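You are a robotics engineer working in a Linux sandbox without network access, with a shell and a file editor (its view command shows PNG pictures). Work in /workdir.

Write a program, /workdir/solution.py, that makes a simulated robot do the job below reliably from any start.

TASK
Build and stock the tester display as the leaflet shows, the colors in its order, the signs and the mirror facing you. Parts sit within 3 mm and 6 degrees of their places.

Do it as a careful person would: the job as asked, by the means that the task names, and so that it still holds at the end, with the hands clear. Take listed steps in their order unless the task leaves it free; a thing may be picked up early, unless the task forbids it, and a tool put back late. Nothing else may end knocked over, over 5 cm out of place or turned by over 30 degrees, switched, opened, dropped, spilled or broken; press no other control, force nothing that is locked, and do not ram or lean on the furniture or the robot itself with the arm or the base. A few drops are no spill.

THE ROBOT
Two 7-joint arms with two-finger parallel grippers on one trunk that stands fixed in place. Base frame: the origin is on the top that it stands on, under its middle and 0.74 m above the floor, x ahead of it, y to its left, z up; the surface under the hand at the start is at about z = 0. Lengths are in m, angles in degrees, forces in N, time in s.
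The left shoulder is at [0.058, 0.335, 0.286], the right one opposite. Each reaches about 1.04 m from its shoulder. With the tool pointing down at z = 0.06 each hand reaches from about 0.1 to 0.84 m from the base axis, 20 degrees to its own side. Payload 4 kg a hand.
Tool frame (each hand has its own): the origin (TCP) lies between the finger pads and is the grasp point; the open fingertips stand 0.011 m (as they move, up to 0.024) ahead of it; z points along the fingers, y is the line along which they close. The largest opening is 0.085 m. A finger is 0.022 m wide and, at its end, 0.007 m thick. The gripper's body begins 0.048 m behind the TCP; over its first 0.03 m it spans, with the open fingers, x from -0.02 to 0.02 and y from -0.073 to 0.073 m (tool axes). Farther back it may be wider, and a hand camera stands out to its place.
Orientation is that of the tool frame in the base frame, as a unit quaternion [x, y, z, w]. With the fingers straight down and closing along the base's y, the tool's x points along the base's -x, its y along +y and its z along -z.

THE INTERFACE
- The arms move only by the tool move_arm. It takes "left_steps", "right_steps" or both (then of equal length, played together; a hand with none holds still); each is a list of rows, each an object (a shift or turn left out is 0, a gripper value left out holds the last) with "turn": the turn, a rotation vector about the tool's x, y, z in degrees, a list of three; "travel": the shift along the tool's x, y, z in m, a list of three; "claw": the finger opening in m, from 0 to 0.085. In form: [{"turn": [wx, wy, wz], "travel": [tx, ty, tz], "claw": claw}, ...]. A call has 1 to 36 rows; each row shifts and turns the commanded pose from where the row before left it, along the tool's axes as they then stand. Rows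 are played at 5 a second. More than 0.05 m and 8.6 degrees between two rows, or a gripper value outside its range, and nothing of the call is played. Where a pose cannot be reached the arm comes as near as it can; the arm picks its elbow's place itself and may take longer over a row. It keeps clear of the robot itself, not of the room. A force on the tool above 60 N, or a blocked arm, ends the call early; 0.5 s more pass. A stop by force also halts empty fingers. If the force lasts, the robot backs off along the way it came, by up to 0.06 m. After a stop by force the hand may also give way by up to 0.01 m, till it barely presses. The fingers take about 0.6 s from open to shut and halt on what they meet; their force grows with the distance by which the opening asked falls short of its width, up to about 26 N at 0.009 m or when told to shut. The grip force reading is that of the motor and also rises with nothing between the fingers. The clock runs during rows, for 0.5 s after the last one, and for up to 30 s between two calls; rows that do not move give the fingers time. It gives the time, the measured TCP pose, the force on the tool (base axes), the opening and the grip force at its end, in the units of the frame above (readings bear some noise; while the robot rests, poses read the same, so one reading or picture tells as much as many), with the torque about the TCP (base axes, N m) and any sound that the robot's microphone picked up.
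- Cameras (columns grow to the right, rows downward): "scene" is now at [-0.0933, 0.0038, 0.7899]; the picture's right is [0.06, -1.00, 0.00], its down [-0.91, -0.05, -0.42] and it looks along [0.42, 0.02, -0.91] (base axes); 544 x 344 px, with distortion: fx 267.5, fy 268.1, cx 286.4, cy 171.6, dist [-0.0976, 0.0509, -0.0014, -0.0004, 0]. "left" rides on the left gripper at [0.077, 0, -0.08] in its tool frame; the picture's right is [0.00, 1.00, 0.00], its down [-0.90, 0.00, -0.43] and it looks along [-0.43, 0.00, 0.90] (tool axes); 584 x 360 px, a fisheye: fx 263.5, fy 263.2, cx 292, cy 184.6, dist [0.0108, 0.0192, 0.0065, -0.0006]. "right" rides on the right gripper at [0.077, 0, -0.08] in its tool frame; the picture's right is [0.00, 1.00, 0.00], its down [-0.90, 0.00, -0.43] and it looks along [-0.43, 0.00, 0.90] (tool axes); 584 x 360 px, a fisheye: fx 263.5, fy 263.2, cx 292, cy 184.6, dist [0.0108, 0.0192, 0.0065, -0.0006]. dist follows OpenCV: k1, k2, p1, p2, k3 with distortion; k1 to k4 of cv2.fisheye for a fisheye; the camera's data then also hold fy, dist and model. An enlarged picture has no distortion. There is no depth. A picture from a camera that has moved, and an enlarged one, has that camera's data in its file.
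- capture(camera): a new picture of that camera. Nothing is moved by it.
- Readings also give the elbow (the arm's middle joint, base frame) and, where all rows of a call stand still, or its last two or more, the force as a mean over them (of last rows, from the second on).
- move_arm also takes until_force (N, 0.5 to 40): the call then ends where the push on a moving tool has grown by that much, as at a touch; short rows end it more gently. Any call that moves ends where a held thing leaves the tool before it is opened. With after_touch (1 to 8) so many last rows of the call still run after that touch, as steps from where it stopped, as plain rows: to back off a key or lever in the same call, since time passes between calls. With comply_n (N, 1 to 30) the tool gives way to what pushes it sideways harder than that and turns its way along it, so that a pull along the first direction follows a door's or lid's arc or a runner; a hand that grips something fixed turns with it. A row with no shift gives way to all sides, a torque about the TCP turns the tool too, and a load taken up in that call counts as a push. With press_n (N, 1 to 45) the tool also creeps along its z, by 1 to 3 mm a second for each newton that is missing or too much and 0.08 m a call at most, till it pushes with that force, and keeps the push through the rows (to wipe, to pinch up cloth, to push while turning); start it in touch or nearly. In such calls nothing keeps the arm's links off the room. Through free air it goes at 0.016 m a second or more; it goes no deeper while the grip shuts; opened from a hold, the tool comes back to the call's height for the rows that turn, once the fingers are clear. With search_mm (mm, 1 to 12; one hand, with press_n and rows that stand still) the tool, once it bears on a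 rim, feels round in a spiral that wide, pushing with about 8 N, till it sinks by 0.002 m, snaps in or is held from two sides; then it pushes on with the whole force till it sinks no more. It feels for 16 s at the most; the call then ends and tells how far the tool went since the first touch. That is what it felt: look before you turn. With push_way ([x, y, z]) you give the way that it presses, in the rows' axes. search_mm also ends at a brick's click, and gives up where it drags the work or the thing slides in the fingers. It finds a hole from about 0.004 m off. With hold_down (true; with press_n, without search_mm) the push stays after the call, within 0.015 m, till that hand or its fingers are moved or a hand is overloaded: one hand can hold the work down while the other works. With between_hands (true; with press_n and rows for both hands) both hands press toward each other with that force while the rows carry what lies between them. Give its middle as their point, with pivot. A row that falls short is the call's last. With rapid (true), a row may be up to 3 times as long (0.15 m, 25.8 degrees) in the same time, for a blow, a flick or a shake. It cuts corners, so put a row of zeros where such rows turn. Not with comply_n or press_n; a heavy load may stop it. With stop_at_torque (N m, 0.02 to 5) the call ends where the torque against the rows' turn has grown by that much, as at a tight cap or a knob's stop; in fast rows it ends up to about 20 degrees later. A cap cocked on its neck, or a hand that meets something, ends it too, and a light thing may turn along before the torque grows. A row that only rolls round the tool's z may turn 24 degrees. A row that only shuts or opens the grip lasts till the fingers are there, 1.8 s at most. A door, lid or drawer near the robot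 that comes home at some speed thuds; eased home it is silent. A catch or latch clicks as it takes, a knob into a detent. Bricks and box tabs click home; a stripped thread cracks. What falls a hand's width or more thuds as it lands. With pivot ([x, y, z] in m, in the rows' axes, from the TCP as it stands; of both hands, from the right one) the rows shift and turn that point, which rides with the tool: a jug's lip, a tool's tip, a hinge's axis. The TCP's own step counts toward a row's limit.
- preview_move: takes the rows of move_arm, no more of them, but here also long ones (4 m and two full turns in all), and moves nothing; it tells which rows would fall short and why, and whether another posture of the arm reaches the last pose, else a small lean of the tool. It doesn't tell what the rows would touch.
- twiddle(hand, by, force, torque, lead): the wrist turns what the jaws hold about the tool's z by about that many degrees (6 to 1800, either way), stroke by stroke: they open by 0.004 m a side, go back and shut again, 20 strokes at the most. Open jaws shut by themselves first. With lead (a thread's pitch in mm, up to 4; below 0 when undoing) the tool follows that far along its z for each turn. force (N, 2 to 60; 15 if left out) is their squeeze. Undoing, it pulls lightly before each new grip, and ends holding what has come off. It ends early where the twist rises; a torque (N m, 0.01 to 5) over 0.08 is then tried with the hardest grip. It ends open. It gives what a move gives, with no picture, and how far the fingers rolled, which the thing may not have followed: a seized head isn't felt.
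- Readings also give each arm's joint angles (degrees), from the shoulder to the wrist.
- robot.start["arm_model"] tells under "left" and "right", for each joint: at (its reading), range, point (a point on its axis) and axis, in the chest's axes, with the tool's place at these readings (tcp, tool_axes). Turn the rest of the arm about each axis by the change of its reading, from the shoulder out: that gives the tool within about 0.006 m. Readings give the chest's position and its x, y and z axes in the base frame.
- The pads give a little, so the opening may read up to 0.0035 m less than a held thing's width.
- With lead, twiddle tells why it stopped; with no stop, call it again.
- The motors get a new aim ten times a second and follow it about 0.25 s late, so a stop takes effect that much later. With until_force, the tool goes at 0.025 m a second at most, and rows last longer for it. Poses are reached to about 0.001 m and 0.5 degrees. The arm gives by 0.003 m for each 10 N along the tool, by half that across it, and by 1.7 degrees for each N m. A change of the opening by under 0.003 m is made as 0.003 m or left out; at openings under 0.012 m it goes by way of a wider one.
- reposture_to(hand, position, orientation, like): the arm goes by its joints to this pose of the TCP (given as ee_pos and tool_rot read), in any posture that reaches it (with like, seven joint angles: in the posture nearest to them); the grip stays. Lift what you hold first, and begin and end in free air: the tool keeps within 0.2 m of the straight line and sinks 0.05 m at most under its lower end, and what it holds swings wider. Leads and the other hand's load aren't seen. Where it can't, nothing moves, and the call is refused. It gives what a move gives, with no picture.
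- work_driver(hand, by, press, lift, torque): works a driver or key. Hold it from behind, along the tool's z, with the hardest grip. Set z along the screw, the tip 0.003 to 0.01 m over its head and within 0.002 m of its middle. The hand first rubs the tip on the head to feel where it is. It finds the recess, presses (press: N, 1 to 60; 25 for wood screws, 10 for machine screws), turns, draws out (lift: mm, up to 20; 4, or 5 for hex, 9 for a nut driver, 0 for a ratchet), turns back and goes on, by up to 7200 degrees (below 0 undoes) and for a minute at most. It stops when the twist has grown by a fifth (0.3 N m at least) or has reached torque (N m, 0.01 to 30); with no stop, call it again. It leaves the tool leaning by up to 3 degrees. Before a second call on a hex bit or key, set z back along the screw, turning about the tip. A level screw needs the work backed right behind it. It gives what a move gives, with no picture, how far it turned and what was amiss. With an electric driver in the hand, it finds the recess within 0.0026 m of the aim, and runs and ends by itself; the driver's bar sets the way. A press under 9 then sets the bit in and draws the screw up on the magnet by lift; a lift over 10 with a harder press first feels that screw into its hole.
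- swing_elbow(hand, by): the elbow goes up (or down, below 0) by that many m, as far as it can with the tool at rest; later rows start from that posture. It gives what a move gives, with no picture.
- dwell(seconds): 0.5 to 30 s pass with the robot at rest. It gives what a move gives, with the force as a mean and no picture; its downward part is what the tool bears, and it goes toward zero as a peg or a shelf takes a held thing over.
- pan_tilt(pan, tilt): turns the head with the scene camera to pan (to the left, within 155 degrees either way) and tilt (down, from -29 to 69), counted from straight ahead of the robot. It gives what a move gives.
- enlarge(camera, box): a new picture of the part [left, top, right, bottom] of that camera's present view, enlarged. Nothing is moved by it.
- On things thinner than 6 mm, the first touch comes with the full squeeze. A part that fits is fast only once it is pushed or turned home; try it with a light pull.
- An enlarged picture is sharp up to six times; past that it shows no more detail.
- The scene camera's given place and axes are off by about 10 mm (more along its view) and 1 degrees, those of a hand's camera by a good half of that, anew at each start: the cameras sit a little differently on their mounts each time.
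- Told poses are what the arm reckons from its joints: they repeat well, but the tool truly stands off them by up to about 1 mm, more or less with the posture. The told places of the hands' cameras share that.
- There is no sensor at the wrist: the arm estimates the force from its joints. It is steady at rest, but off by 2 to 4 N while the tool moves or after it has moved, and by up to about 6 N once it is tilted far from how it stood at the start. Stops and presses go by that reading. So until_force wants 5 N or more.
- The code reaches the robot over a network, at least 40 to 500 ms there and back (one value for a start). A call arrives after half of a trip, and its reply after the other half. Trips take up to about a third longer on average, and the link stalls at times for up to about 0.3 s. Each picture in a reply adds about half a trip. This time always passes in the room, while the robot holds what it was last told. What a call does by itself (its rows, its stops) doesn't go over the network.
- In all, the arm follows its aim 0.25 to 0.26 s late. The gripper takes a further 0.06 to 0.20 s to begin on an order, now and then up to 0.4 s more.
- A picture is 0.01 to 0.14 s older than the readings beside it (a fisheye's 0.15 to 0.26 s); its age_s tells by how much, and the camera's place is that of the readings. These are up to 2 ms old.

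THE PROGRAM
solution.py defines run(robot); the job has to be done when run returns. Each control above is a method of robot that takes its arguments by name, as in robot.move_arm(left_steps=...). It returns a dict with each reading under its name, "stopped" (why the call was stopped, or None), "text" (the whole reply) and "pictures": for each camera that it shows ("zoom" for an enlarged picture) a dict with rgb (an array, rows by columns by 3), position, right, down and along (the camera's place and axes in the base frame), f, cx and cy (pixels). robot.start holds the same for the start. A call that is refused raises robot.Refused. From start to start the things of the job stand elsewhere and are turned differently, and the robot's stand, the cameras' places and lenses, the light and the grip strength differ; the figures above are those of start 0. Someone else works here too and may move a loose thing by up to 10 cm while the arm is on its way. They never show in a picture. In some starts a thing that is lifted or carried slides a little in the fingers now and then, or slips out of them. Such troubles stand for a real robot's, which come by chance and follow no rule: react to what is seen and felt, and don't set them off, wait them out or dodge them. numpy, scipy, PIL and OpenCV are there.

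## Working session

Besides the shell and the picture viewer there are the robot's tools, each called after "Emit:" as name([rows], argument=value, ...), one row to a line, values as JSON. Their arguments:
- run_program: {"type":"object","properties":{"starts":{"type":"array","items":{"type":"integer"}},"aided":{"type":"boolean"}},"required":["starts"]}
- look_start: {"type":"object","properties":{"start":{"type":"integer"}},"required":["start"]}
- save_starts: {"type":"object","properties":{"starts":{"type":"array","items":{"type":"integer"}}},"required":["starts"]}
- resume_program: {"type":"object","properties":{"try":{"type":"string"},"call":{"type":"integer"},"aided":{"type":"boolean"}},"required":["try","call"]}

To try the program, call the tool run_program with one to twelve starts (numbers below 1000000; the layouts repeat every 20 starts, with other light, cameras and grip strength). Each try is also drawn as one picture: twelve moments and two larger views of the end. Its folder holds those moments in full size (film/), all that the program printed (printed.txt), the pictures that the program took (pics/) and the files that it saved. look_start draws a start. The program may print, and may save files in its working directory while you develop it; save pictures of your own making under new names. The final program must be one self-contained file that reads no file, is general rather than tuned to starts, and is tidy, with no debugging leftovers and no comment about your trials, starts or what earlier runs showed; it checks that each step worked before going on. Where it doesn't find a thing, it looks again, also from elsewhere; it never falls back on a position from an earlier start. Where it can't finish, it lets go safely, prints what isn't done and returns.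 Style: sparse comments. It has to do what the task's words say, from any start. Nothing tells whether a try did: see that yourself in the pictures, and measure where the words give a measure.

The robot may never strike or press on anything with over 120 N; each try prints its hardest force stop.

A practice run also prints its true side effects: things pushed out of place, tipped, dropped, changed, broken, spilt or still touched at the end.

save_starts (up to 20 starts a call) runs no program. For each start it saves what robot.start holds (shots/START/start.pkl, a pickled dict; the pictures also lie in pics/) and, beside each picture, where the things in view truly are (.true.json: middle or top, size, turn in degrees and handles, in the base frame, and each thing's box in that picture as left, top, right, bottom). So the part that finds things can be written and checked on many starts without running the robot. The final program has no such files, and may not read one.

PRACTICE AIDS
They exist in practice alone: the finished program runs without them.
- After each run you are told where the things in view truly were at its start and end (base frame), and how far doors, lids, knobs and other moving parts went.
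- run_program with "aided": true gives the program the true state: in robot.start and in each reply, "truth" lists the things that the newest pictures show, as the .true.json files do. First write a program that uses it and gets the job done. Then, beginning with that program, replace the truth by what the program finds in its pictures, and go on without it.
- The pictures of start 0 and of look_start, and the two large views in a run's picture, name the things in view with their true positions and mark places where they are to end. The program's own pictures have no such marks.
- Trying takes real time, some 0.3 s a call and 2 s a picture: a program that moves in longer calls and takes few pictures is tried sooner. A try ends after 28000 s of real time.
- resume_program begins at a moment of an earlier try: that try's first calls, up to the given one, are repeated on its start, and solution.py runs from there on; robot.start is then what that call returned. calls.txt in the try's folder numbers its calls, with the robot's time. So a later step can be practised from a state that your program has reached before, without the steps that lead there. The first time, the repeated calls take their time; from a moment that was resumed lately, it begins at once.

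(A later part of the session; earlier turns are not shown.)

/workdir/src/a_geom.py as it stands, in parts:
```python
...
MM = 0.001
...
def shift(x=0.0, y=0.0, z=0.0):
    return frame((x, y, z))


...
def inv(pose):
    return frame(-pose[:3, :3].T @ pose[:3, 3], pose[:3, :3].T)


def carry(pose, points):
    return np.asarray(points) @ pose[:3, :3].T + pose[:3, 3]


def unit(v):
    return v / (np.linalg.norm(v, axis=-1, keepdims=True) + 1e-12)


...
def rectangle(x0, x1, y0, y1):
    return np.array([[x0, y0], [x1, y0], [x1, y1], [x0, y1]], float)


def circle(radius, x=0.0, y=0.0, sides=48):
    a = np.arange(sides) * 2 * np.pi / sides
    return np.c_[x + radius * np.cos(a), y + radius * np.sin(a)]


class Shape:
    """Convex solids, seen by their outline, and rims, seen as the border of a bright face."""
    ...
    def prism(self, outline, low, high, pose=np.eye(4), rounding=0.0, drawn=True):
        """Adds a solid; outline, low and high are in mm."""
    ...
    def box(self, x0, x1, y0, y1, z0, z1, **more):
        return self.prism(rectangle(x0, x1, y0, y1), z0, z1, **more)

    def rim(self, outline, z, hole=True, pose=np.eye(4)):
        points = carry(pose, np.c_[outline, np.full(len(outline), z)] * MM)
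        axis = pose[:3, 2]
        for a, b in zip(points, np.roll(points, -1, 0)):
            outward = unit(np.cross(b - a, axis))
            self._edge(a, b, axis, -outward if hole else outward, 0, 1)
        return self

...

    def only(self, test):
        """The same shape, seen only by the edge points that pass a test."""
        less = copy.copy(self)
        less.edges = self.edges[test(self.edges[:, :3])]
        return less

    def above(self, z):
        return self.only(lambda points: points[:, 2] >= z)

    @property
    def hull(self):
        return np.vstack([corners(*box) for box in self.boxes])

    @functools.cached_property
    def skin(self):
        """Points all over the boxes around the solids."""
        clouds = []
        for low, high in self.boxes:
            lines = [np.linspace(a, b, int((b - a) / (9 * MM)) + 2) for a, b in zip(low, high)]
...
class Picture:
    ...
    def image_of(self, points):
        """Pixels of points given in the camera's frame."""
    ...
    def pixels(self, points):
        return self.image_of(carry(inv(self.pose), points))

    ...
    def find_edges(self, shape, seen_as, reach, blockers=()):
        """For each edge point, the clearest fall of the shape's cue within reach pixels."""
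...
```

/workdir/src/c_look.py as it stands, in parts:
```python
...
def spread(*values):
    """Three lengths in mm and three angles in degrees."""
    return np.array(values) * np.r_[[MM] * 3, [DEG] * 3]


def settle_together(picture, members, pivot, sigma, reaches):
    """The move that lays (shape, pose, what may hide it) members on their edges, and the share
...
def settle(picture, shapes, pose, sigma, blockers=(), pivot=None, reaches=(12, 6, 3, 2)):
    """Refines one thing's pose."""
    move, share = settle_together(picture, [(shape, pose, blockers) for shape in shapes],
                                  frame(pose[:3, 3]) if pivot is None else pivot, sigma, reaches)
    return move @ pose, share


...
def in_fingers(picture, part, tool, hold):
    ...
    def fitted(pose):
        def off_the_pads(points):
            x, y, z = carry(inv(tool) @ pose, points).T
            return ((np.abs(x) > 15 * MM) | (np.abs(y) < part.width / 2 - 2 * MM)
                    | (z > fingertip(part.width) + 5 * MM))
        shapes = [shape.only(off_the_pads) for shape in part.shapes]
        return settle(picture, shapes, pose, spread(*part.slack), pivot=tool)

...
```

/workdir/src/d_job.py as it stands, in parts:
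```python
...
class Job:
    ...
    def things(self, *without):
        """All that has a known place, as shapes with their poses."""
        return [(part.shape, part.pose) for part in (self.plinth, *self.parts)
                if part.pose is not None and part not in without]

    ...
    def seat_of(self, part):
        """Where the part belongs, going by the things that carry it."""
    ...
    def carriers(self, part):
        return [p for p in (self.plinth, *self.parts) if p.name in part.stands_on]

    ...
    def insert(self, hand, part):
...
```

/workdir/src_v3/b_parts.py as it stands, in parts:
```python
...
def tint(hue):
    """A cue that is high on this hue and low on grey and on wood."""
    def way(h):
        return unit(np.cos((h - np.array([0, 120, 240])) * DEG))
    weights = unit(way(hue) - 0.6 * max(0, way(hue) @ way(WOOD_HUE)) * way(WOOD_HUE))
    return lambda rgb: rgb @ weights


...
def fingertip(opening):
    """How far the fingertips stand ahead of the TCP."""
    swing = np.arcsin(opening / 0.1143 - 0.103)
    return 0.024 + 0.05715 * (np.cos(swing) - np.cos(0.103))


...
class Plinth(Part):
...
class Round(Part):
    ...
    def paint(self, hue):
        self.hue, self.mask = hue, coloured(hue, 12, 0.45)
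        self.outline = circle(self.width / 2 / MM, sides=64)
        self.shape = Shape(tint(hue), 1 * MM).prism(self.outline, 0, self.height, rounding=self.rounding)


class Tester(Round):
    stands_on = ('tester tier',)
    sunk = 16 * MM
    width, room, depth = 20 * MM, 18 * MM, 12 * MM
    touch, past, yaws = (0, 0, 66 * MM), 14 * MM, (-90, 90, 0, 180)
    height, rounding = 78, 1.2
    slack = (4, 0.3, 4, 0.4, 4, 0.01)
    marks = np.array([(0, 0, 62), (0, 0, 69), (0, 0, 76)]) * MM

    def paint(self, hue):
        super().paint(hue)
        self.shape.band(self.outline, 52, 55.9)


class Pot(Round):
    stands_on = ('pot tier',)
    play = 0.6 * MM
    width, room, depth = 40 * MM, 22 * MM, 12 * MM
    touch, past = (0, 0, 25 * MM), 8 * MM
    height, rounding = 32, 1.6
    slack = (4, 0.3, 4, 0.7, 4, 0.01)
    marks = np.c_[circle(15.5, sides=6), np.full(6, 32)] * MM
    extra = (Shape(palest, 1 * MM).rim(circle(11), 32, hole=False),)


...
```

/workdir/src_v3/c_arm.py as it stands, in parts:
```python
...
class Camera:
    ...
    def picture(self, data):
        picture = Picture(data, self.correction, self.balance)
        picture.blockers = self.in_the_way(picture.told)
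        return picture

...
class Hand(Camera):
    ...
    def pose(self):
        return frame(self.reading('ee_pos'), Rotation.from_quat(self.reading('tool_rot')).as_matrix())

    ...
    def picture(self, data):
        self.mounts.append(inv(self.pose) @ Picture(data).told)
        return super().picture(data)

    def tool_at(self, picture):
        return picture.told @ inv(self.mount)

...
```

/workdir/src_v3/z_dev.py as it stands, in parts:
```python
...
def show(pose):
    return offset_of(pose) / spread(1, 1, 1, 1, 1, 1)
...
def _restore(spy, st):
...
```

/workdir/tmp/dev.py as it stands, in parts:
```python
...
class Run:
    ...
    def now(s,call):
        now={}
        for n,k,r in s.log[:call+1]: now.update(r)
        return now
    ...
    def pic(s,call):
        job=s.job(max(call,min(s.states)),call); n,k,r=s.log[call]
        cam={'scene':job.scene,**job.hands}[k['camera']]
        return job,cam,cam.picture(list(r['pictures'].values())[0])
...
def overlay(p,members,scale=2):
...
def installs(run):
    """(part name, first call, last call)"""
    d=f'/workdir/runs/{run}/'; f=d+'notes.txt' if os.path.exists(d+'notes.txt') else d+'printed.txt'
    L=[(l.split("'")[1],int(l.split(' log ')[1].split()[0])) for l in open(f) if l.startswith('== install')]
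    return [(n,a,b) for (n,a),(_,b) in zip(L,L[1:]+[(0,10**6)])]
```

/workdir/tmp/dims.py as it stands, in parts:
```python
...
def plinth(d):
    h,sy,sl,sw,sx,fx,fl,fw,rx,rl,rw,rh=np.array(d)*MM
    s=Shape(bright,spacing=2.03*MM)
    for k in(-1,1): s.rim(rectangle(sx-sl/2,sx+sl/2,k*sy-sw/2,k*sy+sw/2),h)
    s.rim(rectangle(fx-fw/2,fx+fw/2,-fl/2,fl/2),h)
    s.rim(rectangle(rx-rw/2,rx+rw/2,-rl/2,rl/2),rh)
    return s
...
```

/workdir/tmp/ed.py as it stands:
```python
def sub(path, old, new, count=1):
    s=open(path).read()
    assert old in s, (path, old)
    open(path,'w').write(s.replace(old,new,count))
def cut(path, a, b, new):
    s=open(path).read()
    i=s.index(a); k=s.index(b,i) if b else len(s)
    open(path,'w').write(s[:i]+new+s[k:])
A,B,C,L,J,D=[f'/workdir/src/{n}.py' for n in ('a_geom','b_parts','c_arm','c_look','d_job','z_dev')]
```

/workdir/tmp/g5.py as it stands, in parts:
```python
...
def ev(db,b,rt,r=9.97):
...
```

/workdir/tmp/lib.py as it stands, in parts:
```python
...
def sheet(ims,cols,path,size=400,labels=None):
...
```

```bash
cd /workdir && sed -i '$d' tmp/g5.py && cat >> tmp/g5.py <<'EOF'
for a in [(-.7,2,1.2),(-.7,2.5,1.2),(-.7,2,1.0),(-.9,2,1.0),(-.6,2.5,1.0),(-.7,2,.8),(-.7,2.2,1.1,9.93),(-1,1.5,.8),(-1.2,1.5,.6)]: ev(*a)
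EOF
python tmp/g5.py
```

```text
-0.7 2 1.2 9.97 pre share,x,z,tilt [ 0.89  1.5  -0.22  0.05] hand [ 0.9   0.1   0.12 -0.14] sd [0.31 0.26 0.15]
-0.7 2.5 1.2 9.97 pre share,x,z,tilt [ 0.9   1.5  -0.22  0.05] hand [ 0.9  -0.06  0.23  0.12] sd [0.32 0.25 0.18]
-0.7 2 1.0 9.97 pre share,x,z,tilt [0.88 1.36 0.03 0.14] hand [ 0.87  0.05  0.1  -0.08] sd [0.31 0.28 0.15]
-0.9 2 1.0 9.97 pre share,x,z,tilt [0.87 1.17 0.11 0.29] hand [ 0.81 -0.26  0.35  0.3 ] sd [0.31 0.31 0.18]
-0.6 2.5 1.0 9.97 pre share,x,z,tilt [ 0.9   1.47 -0.05  0.09] hand [0.91 0.01 0.13 0.02] sd [0.31 0.26 0.17]
-0.7 2 0.8 9.97 pre share,x,z,tilt [0.87 1.22 0.24 0.27] hand [ 0.83 -0.02  0.12  0.03] sd [0.3  0.3  0.16]
-0.7 2.2 1.1 9.93 pre share,x,z,tilt [ 0.88  1.64 -0.44  0.08] hand [ 0.89 -0.01  0.27 -0.05] sd [0.3  0.29 0.15]
-1 1.5 0.8 9.97 pre share,x,z,tilt [0.79 0.97 0.31 0.52] hand [ 0.73 -0.39  0.42  0.33] sd [0.52 0.5  0.22]
-1.2 1.5 0.6 9.97 pre share,x,z,tilt [0.71 0.83 0.53 0.78] hand [ 0.65 -0.69  0.38  0.64] sd [0.94 1.13 0.44]
```

```bash
cd /workdir && python - <<'EOF'
import sys; sys.path.insert(0,'tmp')
from ed import *
sub(B,'''        self.shape = Shape(tint(hue), 1 * MM).prism(self.outline, 0, self.height, rounding=self.rounding)''',
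'''        self.shape = Shape(tint(hue), 1 * MM).prism(self.outline, self.taper, self.height, rounding=self.rounding)''')
sub(B,"    height, rounding = 78, 1.2","    taper, height, rounding = 2.5, 78, 1.0")
sub(B,"    height, rounding = 32, 1.6","    taper, height, rounding = 0, 32, 1.6")
sub(B,"self.outline, 52, 55.9","self.outline, 51.4, 55.3")
sub(B,"circle(self.width / 2 / MM, sides=64)","circle(self.width / 2 / MM - 0.03, sides=64)")
EOF
cat > tmp/t4.py <<'EOF'
exec(open('/workdir/tmp/dev.py').read())
blk=lambda:Shape(bright).box(60,78,-91,91,10,42,drawn=False)
groups=dict(L=rectangle(-40.5,40.5,101.5,108.5),R=rectangle(-40.5,40.5,-108.5,-101.5),S=rectangle(-70.4,-65.6,-35.5,35.5),H=rectangle(66.5,71.5,-80.3,80.3))
acc={}
for run in ['015_start%d'%i for i in (1,2,3,6,7,8,11,12,15)]:
    R=Run(run); job=R.job(min(R.states))
    for f in R.fits[:8]:
        job,cam,p=R.pic(f['call'])
        base,_=settle(p,[Plinth.slots],job.plinth.pose,spread(3,3,3,.3,.3,.3),reaches=(8,4,2))
        # pose from the three low slots only
        low=Plinth.slots.only(lambda q:q[:,2]<.03)
        base,_=settle(p,[low],base,spread(1,1,1,.05,.05,.3),reaches=(3,2))
        seen=inv(p.pose)@base; eye=inv(seen)[:3,3]
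        pts,found,normals,st=p.find_edges(Plinth.slots,seen,4)
        for q,fo,n,s in zip(pts,found,normals,st):
            if s<1.5: continue
            for k,o in groups.items():
                lo,hi=o.min(0)*MM,o.max(0)*MM
                if (q[:2]>lo-1e-5).all() and (q[:2]<hi+1e-5).all():
                    ax=0 if min(abs(q[0]-lo[0]),abs(q[0]-hi[0]))<1e-6 else 1; sg=1 if abs(q[ax]-hi[ax])<1e-6 else -1
                    d=np.zeros(3); d[ax]=sg*MM
                    a=p.image_of(carry(seen,q)); g=(p.image_of(carry(seen,q+d))-a)@n
                    slope=sg*(eye[ax]-q[ax])/(eye[2]-q[2])
                    acc.setdefault((k,ax,sg),[]).append((slope,((fo-a)@n)/g))
for k,v in sorted(acc.items()):
    v=np.array(v); out=[]
    for lo,hi in ((-.9,-.35),(-.35,-.2),(-.2,-.08),(-.08,.08),(.08,.2),(.2,.35),(.35,.9)):
        m=(v[:,0]>=lo)&(v[:,0]<hi); out.append('%5.2f'%np.median(v[m,1]) if m.sum()>8 else '    .')
    print(k,len(v),' '.join(out))
EOF
python tmp/t4.py
```

```text
('H', 0, -1) 5760     .     .     .     .  0.17  0.20  0.27
('H', 0, 1) 5760  0.01  0.03  0.06     .     .     .     .
('H', 1, -1) 288     .  0.41     .     .     .  0.58  0.63
('H', 1, 1) 288     . -0.26 -0.25     .     .  0.44  0.50
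('L', 0, -1) 288     .     . -0.08 -0.13     .     .  0.04
('L', 0, 1) 288  0.08 -0.03 -0.14 -0.10     .     .     .
('L', 1, -1) 2880     .  0.00     .     .     . -0.03 -0.08
('L', 1, 1) 2880 -0.02 -0.01     .     .  0.01  0.01     .
('R', 0, -1) 288     .     . -0.05 -0.06     .     .  0.06
('R', 0, 1) 288 -0.04 -0.04 -0.09 -0.13     .     .     .
('R', 1, -1) 2880 -0.04 -0.03     .     .     . -0.02     .
('R', 1, 1) 2880     . -0.03     .     .     . -0.05 -0.16
('S', 0, -1) 2520     . -0.19 -0.12     .     .     . -0.14
('S', 0, 1) 2520 -0.13     .     .     . -0.19 -0.16     .
('S', 1, -1) 288 -0.02     . -0.05  0.01     .     . -0.15
('S', 1, 1) 288 -0.08     . -0.11 -0.15     .     . -0.09
```

```bash
cd /workdir && python - <<'EOF'
import sys; sys.path.insert(0,'tmp')
from ed import *
cut(A,"    def only(self, test):","    @property\n    def hull",'''    def only(self, chosen):
        """The same shape, seen only by some of its edge points."""
        less = copy.copy(self)
        less.edges = self.edges[chosen]
        return less

    def above(self, z):
        return self.only(self.edges[:, 2] >= z)

    def starkest(self, eye):
        """Leaves out the rims with a wall in view below them, whose foot could pass for the rim."""
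        e = self.edges
        return self.only((e[:, 13] == 0) | ((e[:, 9:12] * unit(eye - e[:, :3])).sum(1) < 0.02))

''')
sub(L,'''        def off_the_pads(points):
            x, y, z = carry(inv(tool) @ pose, points).T
            return ((np.abs(x) > 15 * MM) | (np.abs(y) < part.width / 2 - 2 * MM)
                    | (z > fingertip(part.width) + 5 * MM))
        shapes = [shape.only(off_the_pads) for shape in part.shapes]
''','''        def off_the_pads(shape):
            x, y, z = carry(inv(tool) @ pose, shape.edges[:, :3]).T
            return shape.only((np.abs(x) > 15 * MM) | (np.abs(y) < part.width / 2 - 2 * MM)
                              | (z > fingertip(part.width) + 5 * MM))
        shapes = [off_the_pads(shape) for shape in part.shapes]
''')
EOF
cat > tmp/s1.py <<'EOF'
exec(open('/workdir/tmp/dev.py').read())
out=[]
for run in ['015_start%d'%i for i in (1,2,3,4,6,7,8,11,12,15)]:
    R=Run(run)
    for name,a,b in installs(run):
        ins=[c for c in R.states if a<c<b]
        if not ins: continue
        fs=[f for f in R.fits if ins[0]<f['call']<=b]
        k=2 if name=='header sign' else 1
        f=fs[k]; job=R.job(ins[0],f['call']); h=R.log[f['call']][1]['camera']; hand=job.hands[h]
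        p=hand.picture(list(R.log[f['call']][2]['pictures'].values())[0])
        tr=[t for t in R.log[0][2]['truth']+R.log[15][2]['truth'] if 'plinth' in t['name']][0]['centre']
        out.append(dict(run=run,name=name,call=f['call'],st={k:v for k,v in R.states[ins[0]].items()},data=p.data,now={k:v for k,v in job.link.now.items() if k not in('pictures','truth')},hand=h,hold=inv(hand.tool_at(p))@fs[k-1]['after'],old=f['after']@inv(f['before']),share=f['share'],plinth=tr))
pickle.dump(out,open('/workdir/tmp/S.pkl','wb')); print(len(out))
EOF
python tmp/s1.py
cat > tmp/s2.py <<'EOF'
exec(open('/workdir/tmp/dev.py').read())
S=pickle.load(open('/workdir/tmp/S.pkl','rb'))
def load(s):
    class R: Refused=RuntimeError; start={}
    job=_restore(R(),s['st']); job.link.now=s['now']; hand=job.hands[s['hand']]; hand.hold=s['hold']
    return job,hand,hand.held,hand.picture(s['data'])
if __name__=='__main__':
  ims=[]
  for s in S:
    if s['name'] not in sys.argv[1].split(','): continue
    job,hand,part,p=load(s); seat=job.seat_of(part)
    load_=[(part.shape,hand.tool_at(p)@hand.hold)]
    members=[(shape,q.pose,job.things(q)+load_) for q in job.carriers(part) for shape in q.shapes]
    stark=[(sh.starkest(carry(inv(po),p.pose[:3,3])),po,b) for sh,po,b in members]
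    m1,sh1=settle_together(p,stark,seat,spread(2,2,.7,.2,.2,.5),(12,8,4,2))
    m2,sh2=settle_together(p,[(a,m1@po,b) for a,po,b in members],m1@seat,spread(1,1,.5,.2,.2,.5),(2,2))
    tr=shift(*s['plinth'][:2])@part.seat
    print(s['run'][4:],s['name'],'prior',show(inv(tr)@seat)[:3],'old %.2f'%s['share'],show(inv(tr)@s['old']@seat)[[0,1,2,5]],'stark %.2f'%sh1,show(inv(tr)@m1@seat)[[0,1,2,5]],'all %.2f'%sh2,show(inv(tr)@m2@m1@seat)[[0,1,2,5]])
    ims.append(overlay(p,[(a,m2@m1@po,b) for a,po,b in members]))
  sheet(ims[:8],4,'/workdir/tmp/a.png',470)
EOF
python tmp/s2.py "header sign,small sign"
```

```text
126
start1 small sign prior [-1.17  2.04 -0.59] old 0.96 [-0.19  1.73 -1.48 -0.2 ] stark 0.97 [ 0.3   2.24 -1.7  -0.21] all 0.96 [ 0.19  1.86 -1.67 -0.12]
start2 small sign prior [-1.16  0.08  0.02] old 0.72 [-0.04 -0.27 -0.27 -0.26] stark 0.95 [ 0.39  0.07 -0.45 -0.12] all 0.67 [ 0.35 -0.27 -0.39 -0.28]
start2 header sign prior [-0.05 -0.89  0.17] old 0.56 [ 2.72 -0.79  0.16 -0.35] stark 0.73 [-0.61 -0.73  0.18 -0.2 ] all 0.33 [-0.67 -0.72  0.18 -0.23]
start3 small sign prior [-2.82  0.29 -0.53] old 0.62 [-1.16  0.35 -0.43  0.07] stark 1.00 [-1.15  0.29 -0.41  0.06] all 0.60 [-1.15  0.36 -0.42  0.06]
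start3 header sign prior [-1.16  0.51 -0.79] old 0.67 [ 0.84  0.17 -0.82 -0.08] stark 0.70 [-0.63  0.31 -0.79  0.02] all 0.54 [-0.65  0.3  -0.79  0.01]
start6 small sign prior [-0.32  0.54 -0.35] old 0.97 [ 0.98  0.52 -0.32 -0.33] stark 0.95 [ 1.53  0.57 -0.64 -0.34] all 0.95 [ 1.39  0.52 -0.52 -0.4 ]
start6 header sign prior [ 0.87 -0.41  0.27] old 0.58 [ 3.08 -0.74  0.26 -0.3 ] stark 0.97 [ 0.2  -0.26  0.27 -0.22] all 0.91 [ 0.05 -0.24  0.28 -0.32]
start7 small sign prior [-0.37  2.07 -0.55] old 0.84 [ 0.43  1.94 -0.34 -0.01] stark 0.96 [ 0.63  2.04 -0.43 -0.05] all 0.84 [ 0.5   1.94 -0.38 -0.02]
start7 header sign prior [ 0.43  1.92 -0.16] old 0.88 [ 1.01  1.56 -0.11  0.03] stark 0.96 [ 1.06  1.55 -0.16  0.06] all 0.86 [ 1.01  1.55 -0.14  0.03]
start8 small sign prior [-1.04  0.04 -0.86] old 0.91 [-0.16 -0.36 -0.31 -0.4 ] stark 1.00 [-0.03  0.03 -0.37 -0.3 ] all 0.92 [-0.16 -0.34 -0.33 -0.39]
start8 header sign prior [-0.17 -1.31 -0.93] old 0.91 [-0.66 -0.35 -0.9  -0.14] stark 0.95 [-0.6  -0.38 -0.93 -0.12] all 0.89 [-0.66 -0.14 -0.93 -0.13]
start11 small sign prior [ 0.41  0.03 -1.03] old 0.97 [-0.03  0.49 -0.97 -0.23] stark 1.00 [ 0.19  0.03 -1.04 -0.2 ] all 0.97 [ 0.01  0.41 -1.04 -0.19]
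start11 header sign prior [ 0.02 -0.48 -1.52] old 0.73 [ 0.85  0.44 -1.55 -0.24] stark 0.47 [-0.41  0.46 -1.53 -0.18] all 0.94 [-0.46  0.49 -1.52 -0.16]
start12 small sign prior [-1.26  1.04 -2.14] old 0.99 [-1.06  0.91 -2.07 -0.18] stark 1.00 [-0.81  1.04 -2.1  -0.36] all 1.00 [-1.01  0.93 -2.11 -0.36]
start12 header sign prior [-1.03  0.71 -1.65] old 0.80 [-0.51  1.08 -1.61 -0.3 ] stark 0.96 [-0.47  1.08 -1.66 -0.27] all 0.80 [-0.51  1.1  -1.64 -0.3 ]
start15 small sign prior [ 0.31  0.28 -0.3 ] old 0.99 [-1.04  0.53 -0.46 -0.15] stark 0.97 [-0.88  0.28 -0.38 -0.06] all 0.99 [-1.05  0.51 -0.44 -0.05]
start15 header sign prior [-1.05  0.16 -0.74] old 0.65 [ 3.26  0.19 -0.77  0.37] stark 0.33 [ 1.79  0.15 -0.76  1.25] all 0.46 [ 1.9   0.19 -0.79  1.46]
```

```bash
cd /workdir && cat > tmp/s3.py <<'EOF'
__name__='x'; exec(open('/workdir/tmp/s2.py').read())
ims=[]
for s in S:
    if s['name']!='header sign' or s['run'][9:] not in ('15','2','3','11'): continue
    job,hand,part,p=load(s); seat=job.seat_of(part)
    load_=[(part.shape,hand.tool_at(p)@hand.hold)]
    im=overlay(p,[(sh,job.plinth.pose,job.things(job.plinth)+load_) for sh in (Plinth.shape,Plinth.slots)],3)
    x=int(p.pixels(carry(seat,(0,.06,.04)))[0]*3)
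    ims.append(im[:1000,max(0,x-220):x+220])
cv2.imwrite('/workdir/tmp/a.png',np.hstack([i[:min(len(j) for j in ims)] for i in ims])[:,:,::-1])
EOF
python tmp/s3.py
```

```text
(no output)
```

View /workdir/tmp/a.png

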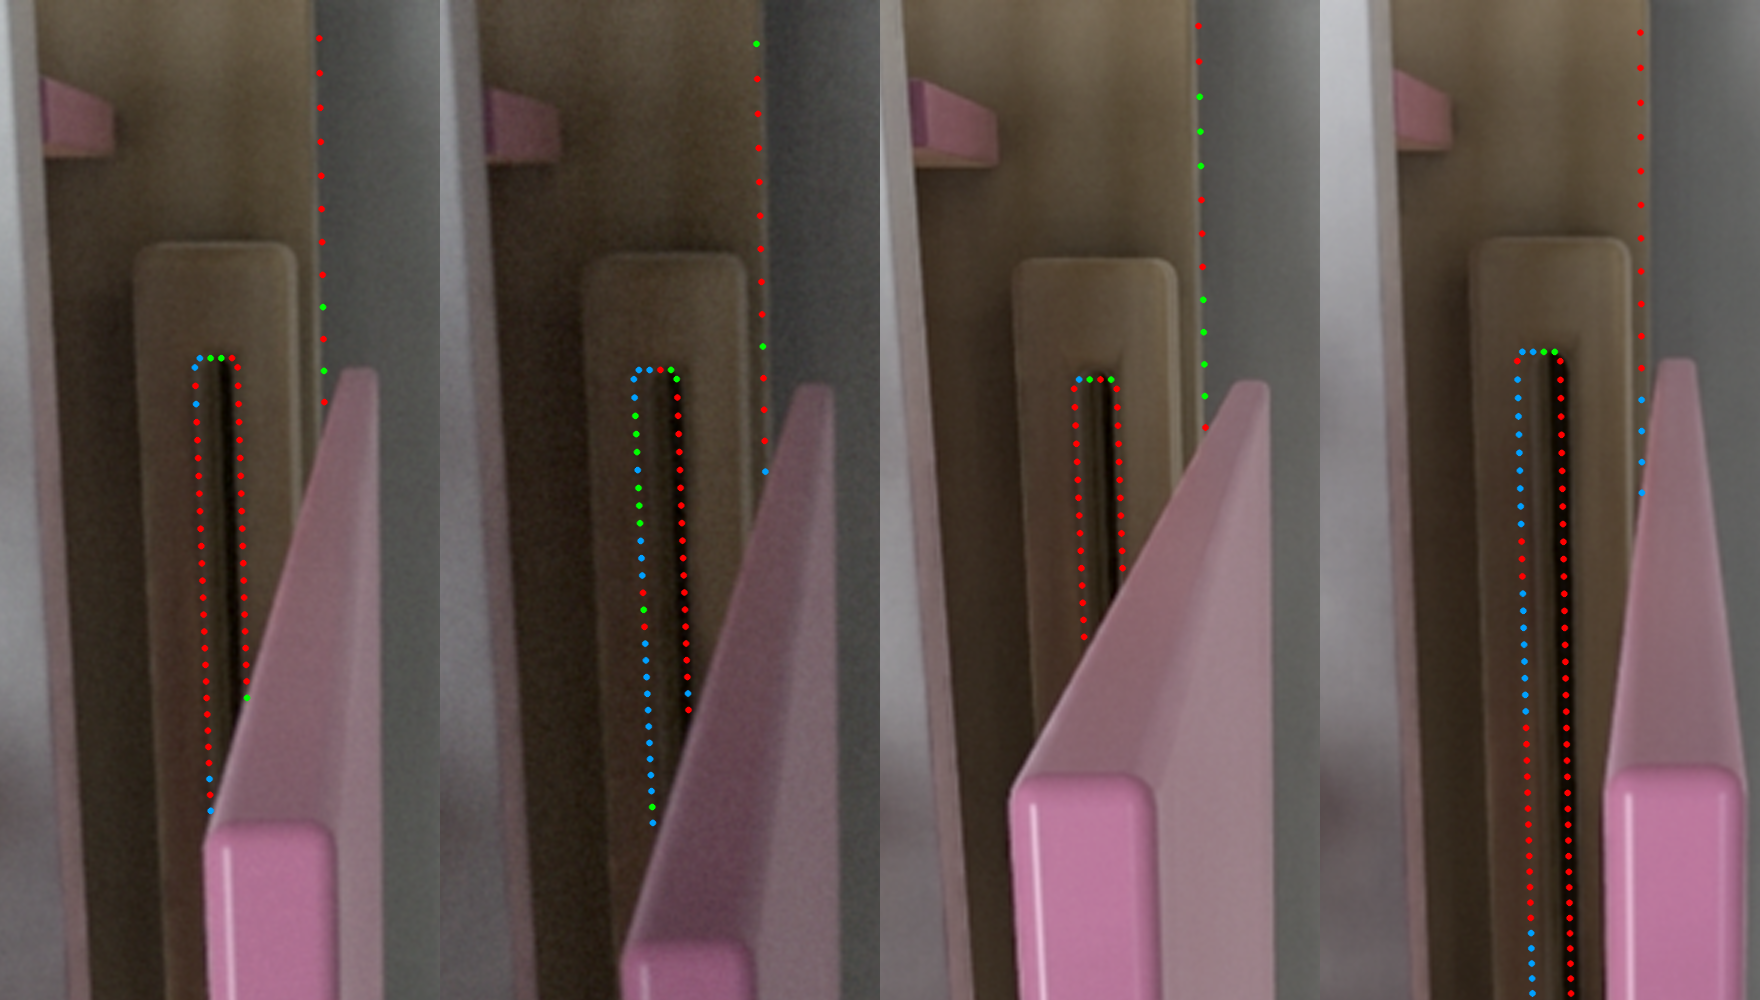

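```bash
cd /workdir && cat > tmp/s4.py <<'EOF'
__name__='x'; exec(open('/workdir/tmp/s2.py').read())
rim=Shape(warm,1.5*MM).box(-80,80,-130,130,0,22,rounding=float(sys.argv[2])).box(60,78,-91,91,10,48,drawn=False)
ims=[]
for s in S:
    if s['name'] not in sys.argv[1].split(','): continue
    job,hand,part,p=load(s); seat=job.seat_of(part); pl=job.plinth
    bl=job.things(pl)+[(part.shape,hand.tool_at(p)@hand.hold)]
    tr=shift(*s['plinth'][:2])@part.seat
    stark=Plinth.slots.starkest(carry(inv(pl.pose),p.pose[:3,3]))
    out=[]
    for shapes in ([stark],[rim],[stark,rim],[Plinth.slots,rim]):
        m,sh=settle_together(p,[(a,pl.pose,bl) for a in shapes],seat,spread(2,2,.7,.2,.2,.3),(10,6,3,2))
        out.append('%.2f %s'%(sh,show(inv(tr)@m@seat)[[0,1,2,5]]))
        if len(shapes)==2 and shapes[0] is stark: ims.append(overlay(p,[(a,m@pl.pose,bl) for a in shapes]))
    print(s['run'][9:],s['name'][:6],*out)
sheet(ims[:8],4,'/workdir/tmp/a.png',470)
EOF
python tmp/s4.py "header sign,small sign,left side" 1.0
```

```text
1 left s 1.00 [-0.07 -0.36 -0.06  0.22] 1.00 [ 0.13 -0.41  0.64  0.24] 0.95 [-0.18 -0.44  0.23  0.27] 0.95 [-0.19 -0.55  0.17  0.27]
1 small  0.97 [ 0.29  2.23 -1.69 -0.3 ] 0.91 [-0.24  1.55  0.18 -0.08] 0.83 [-0.16  1.58 -0.01 -0.09] 0.80 [-0.19  1.37  0.05 -0.06]
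2 left s 0.99 [ 0.21 -1.57 -0.41 -0.07] 1.00 [ 0.42 -1.72  0.15 -0.08] 1.00 [ 0.22 -1.7  -0.07 -0.11] 0.98 [ 0.13 -1.72 -0.24 -0.06]
2 small  0.95 [ 0.39  0.07 -0.45 -0.13] 0.91 [ 0.31 -0.09  0.69 -0.12] 0.89 [ 0.26 -0.01  0.63 -0.13] 0.77 [ 0.25 -0.13  0.64 -0.13]
2 header 0.73 [-0.65 -0.73  0.18 -0.23] 0.94 [-0.59 -1.48  0.26 -0.2 ] 0.92 [-0.55 -0.87  0.43 -0.13] 0.54 [-0.57 -0.88  0.42 -0.14]
3 left s 0.99 [-0.17  0.37 -0.29  0.13] 1.00 [-0.05  0.33  0.46  0.17] 1.00 [-0.28  0.23  0.14  0.17] 0.96 [-0.32  0.23  0.03  0.19]
3 small  1.00 [-1.15  0.29 -0.41  0.06] 1.00 [-1.2   0.36  0.33  0.03] 1.00 [-1.3   0.37  0.31  0.02] 0.89 [-1.3   0.4   0.31  0.02]
3 header 0.70 [-0.6   0.31 -0.79  0.04] 0.98 [-0.66 -0.01 -0.63 -0.05] 0.97 [-0.66  0.16 -0.57 -0.03] 0.80 [-0.66  0.15 -0.57 -0.03]
4 left s 1.00 [-0.31  0.16 -0.27  0.16] 1.00 [-0.16  0.11  0.44  0.17] 0.94 [-0.49  0.02  0.01  0.24] 0.94 [-0.5  -0.01 -0.08  0.27]
6 left s 0.99 [-0.51 -0.12  0.29 -0.21] 1.00 [-0.29 -0.24  1.07 -0.16] 0.97 [-0.61 -0.24  0.65 -0.17] 0.96 [-0.62 -0.26  0.56 -0.17]
6 small  0.95 [ 1.53  0.55 -0.64 -0.33] 0.90 [ 1.64  0.74  0.54 -0.3 ] 0.82 [ 1.67  0.72  0.45 -0.3 ] 0.80 [ 1.65  0.69  0.51 -0.29]
6 header 0.94 [ 0.14 -0.25  0.27 -0.29] 0.96 [-0.05 -1.28  0.34 -0.2 ] 0.96 [ 0.19 -0.42  0.35 -0.07] 0.91 [-0.08 -0.3   0.22 -0.27]
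7 left s 0.99 [-0.19  0.48  0.28  0.12] 1.00 [-0.08  0.66  1.03  0.1 ] 1.00 [-0.29  0.32  0.77  0.15] 0.99 [-0.34  0.35  0.63  0.18]
7 small  0.96 [ 0.63  2.03 -0.43 -0.01] 0.91 [ 1.27  2.15  0.11 -0.03] 0.83 [ 1.28  2.11  0.07 -0.02] 0.77 [1.28 1.99 0.09 0.01]
7 header 0.96 [ 1.05  1.55 -0.16  0.05] 0.96 [1.13 1.1  0.   0.01] 0.97 [1.12 1.33 0.17 0.03] 0.89 [1.08 1.08 0.15 0.  ]
8 left s 0.99 [-0.18 -0.45 -0.22 -0.02] 1.00 [-0.15 -0.56  0.4  -0.01] 1.00 [-0.3  -0.65  0.23  0.02] 0.98 [-0.3  -0.66  0.16  0.03]
8 small  1.00 [-0.03  0.03 -0.37 -0.29] 0.96 [ 0.5  -0.12 -0.07 -0.23] 0.88 [ 0.48 -0.26 -0.09 -0.21] 0.80 [ 0.48 -0.31 -0.1  -0.21]
8 header 0.95 [-0.61 -0.38 -0.93 -0.14] 0.96 [-0.61 -0.82 -0.97 -0.27] 0.96 [-0.52 -0.45 -0.77 -0.17] 0.93 [-0.58 -0.46 -0.69 -0.21]
11 left s 0.99 [ 0.44  0.47 -0.26 -0.  ] 1.00 [0.55 0.45 0.43 0.  ] 1.00 [0.36 0.31 0.23 0.01] 1.00 [0.32 0.33 0.09 0.04]
11 small  1.00 [ 0.19  0.03 -1.04 -0.21] 1.00 [ 0.24  0.64 -0.15 -0.17] 1.00 [ 0.16  0.64 -0.16 -0.16] 0.89 [ 0.12  0.59 -0.16 -0.15]
11 header 0.47 [-0.44  0.46 -1.52 -0.21] 1.00 [-0.35 -0.16 -1.55 -0.19] 0.96 [-0.3   0.31 -1.36 -0.13] 0.94 [-0.33  0.28 -1.36 -0.14]
12 left s 0.99 [-0.34 -0.24 -0.06  0.12] 0.90 [-0.65  0.18  0.57  0.09] 0.92 [-0.67 -0.46  0.56  0.27] 0.94 [-0.68 -0.45  0.52  0.3 ]
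12 small  1.00 [-0.82  1.04 -2.1  -0.28] 0.97 [-0.93  1.34 -0.92 -0.37] 0.98 [-0.99  1.35 -0.92 -0.35] 0.88 [-1.02  1.25 -0.92 -0.32]
12 header 0.96 [-0.47  1.08 -1.66 -0.27] 0.96 [-0.55  0.71 -1.52 -0.35] 0.96 [-0.49  1.07 -1.38 -0.3 ] 0.86 [-0.52  1.07 -1.42 -0.32]
15 left s 1.00 [-0.27  0.42  0.61  0.04] 0.92 [-1.67  1.87 -0.31  0.12] 0.96 [-0.49  0.22  1.05  0.14] 0.96 [-0.48  0.18  1.    0.17]
15 small  0.97 [-0.88  0.28 -0.38 -0.11] 0.98 [-0.53  0.79 -0.09 -0.07] 1.00 [-0.61  0.78 -0.1  -0.09] 0.89 [-0.64  0.64 -0.1  -0.07]
15 header 0.96 [ 0.1   0.16 -0.75  0.01] 0.89 [-0.02 -0.37 -0.69 -0.15] 0.93 [ 0.16  0.01 -0.6  -0.02] 0.81 [ 0.13  0.09 -0.58 -0.04]
```

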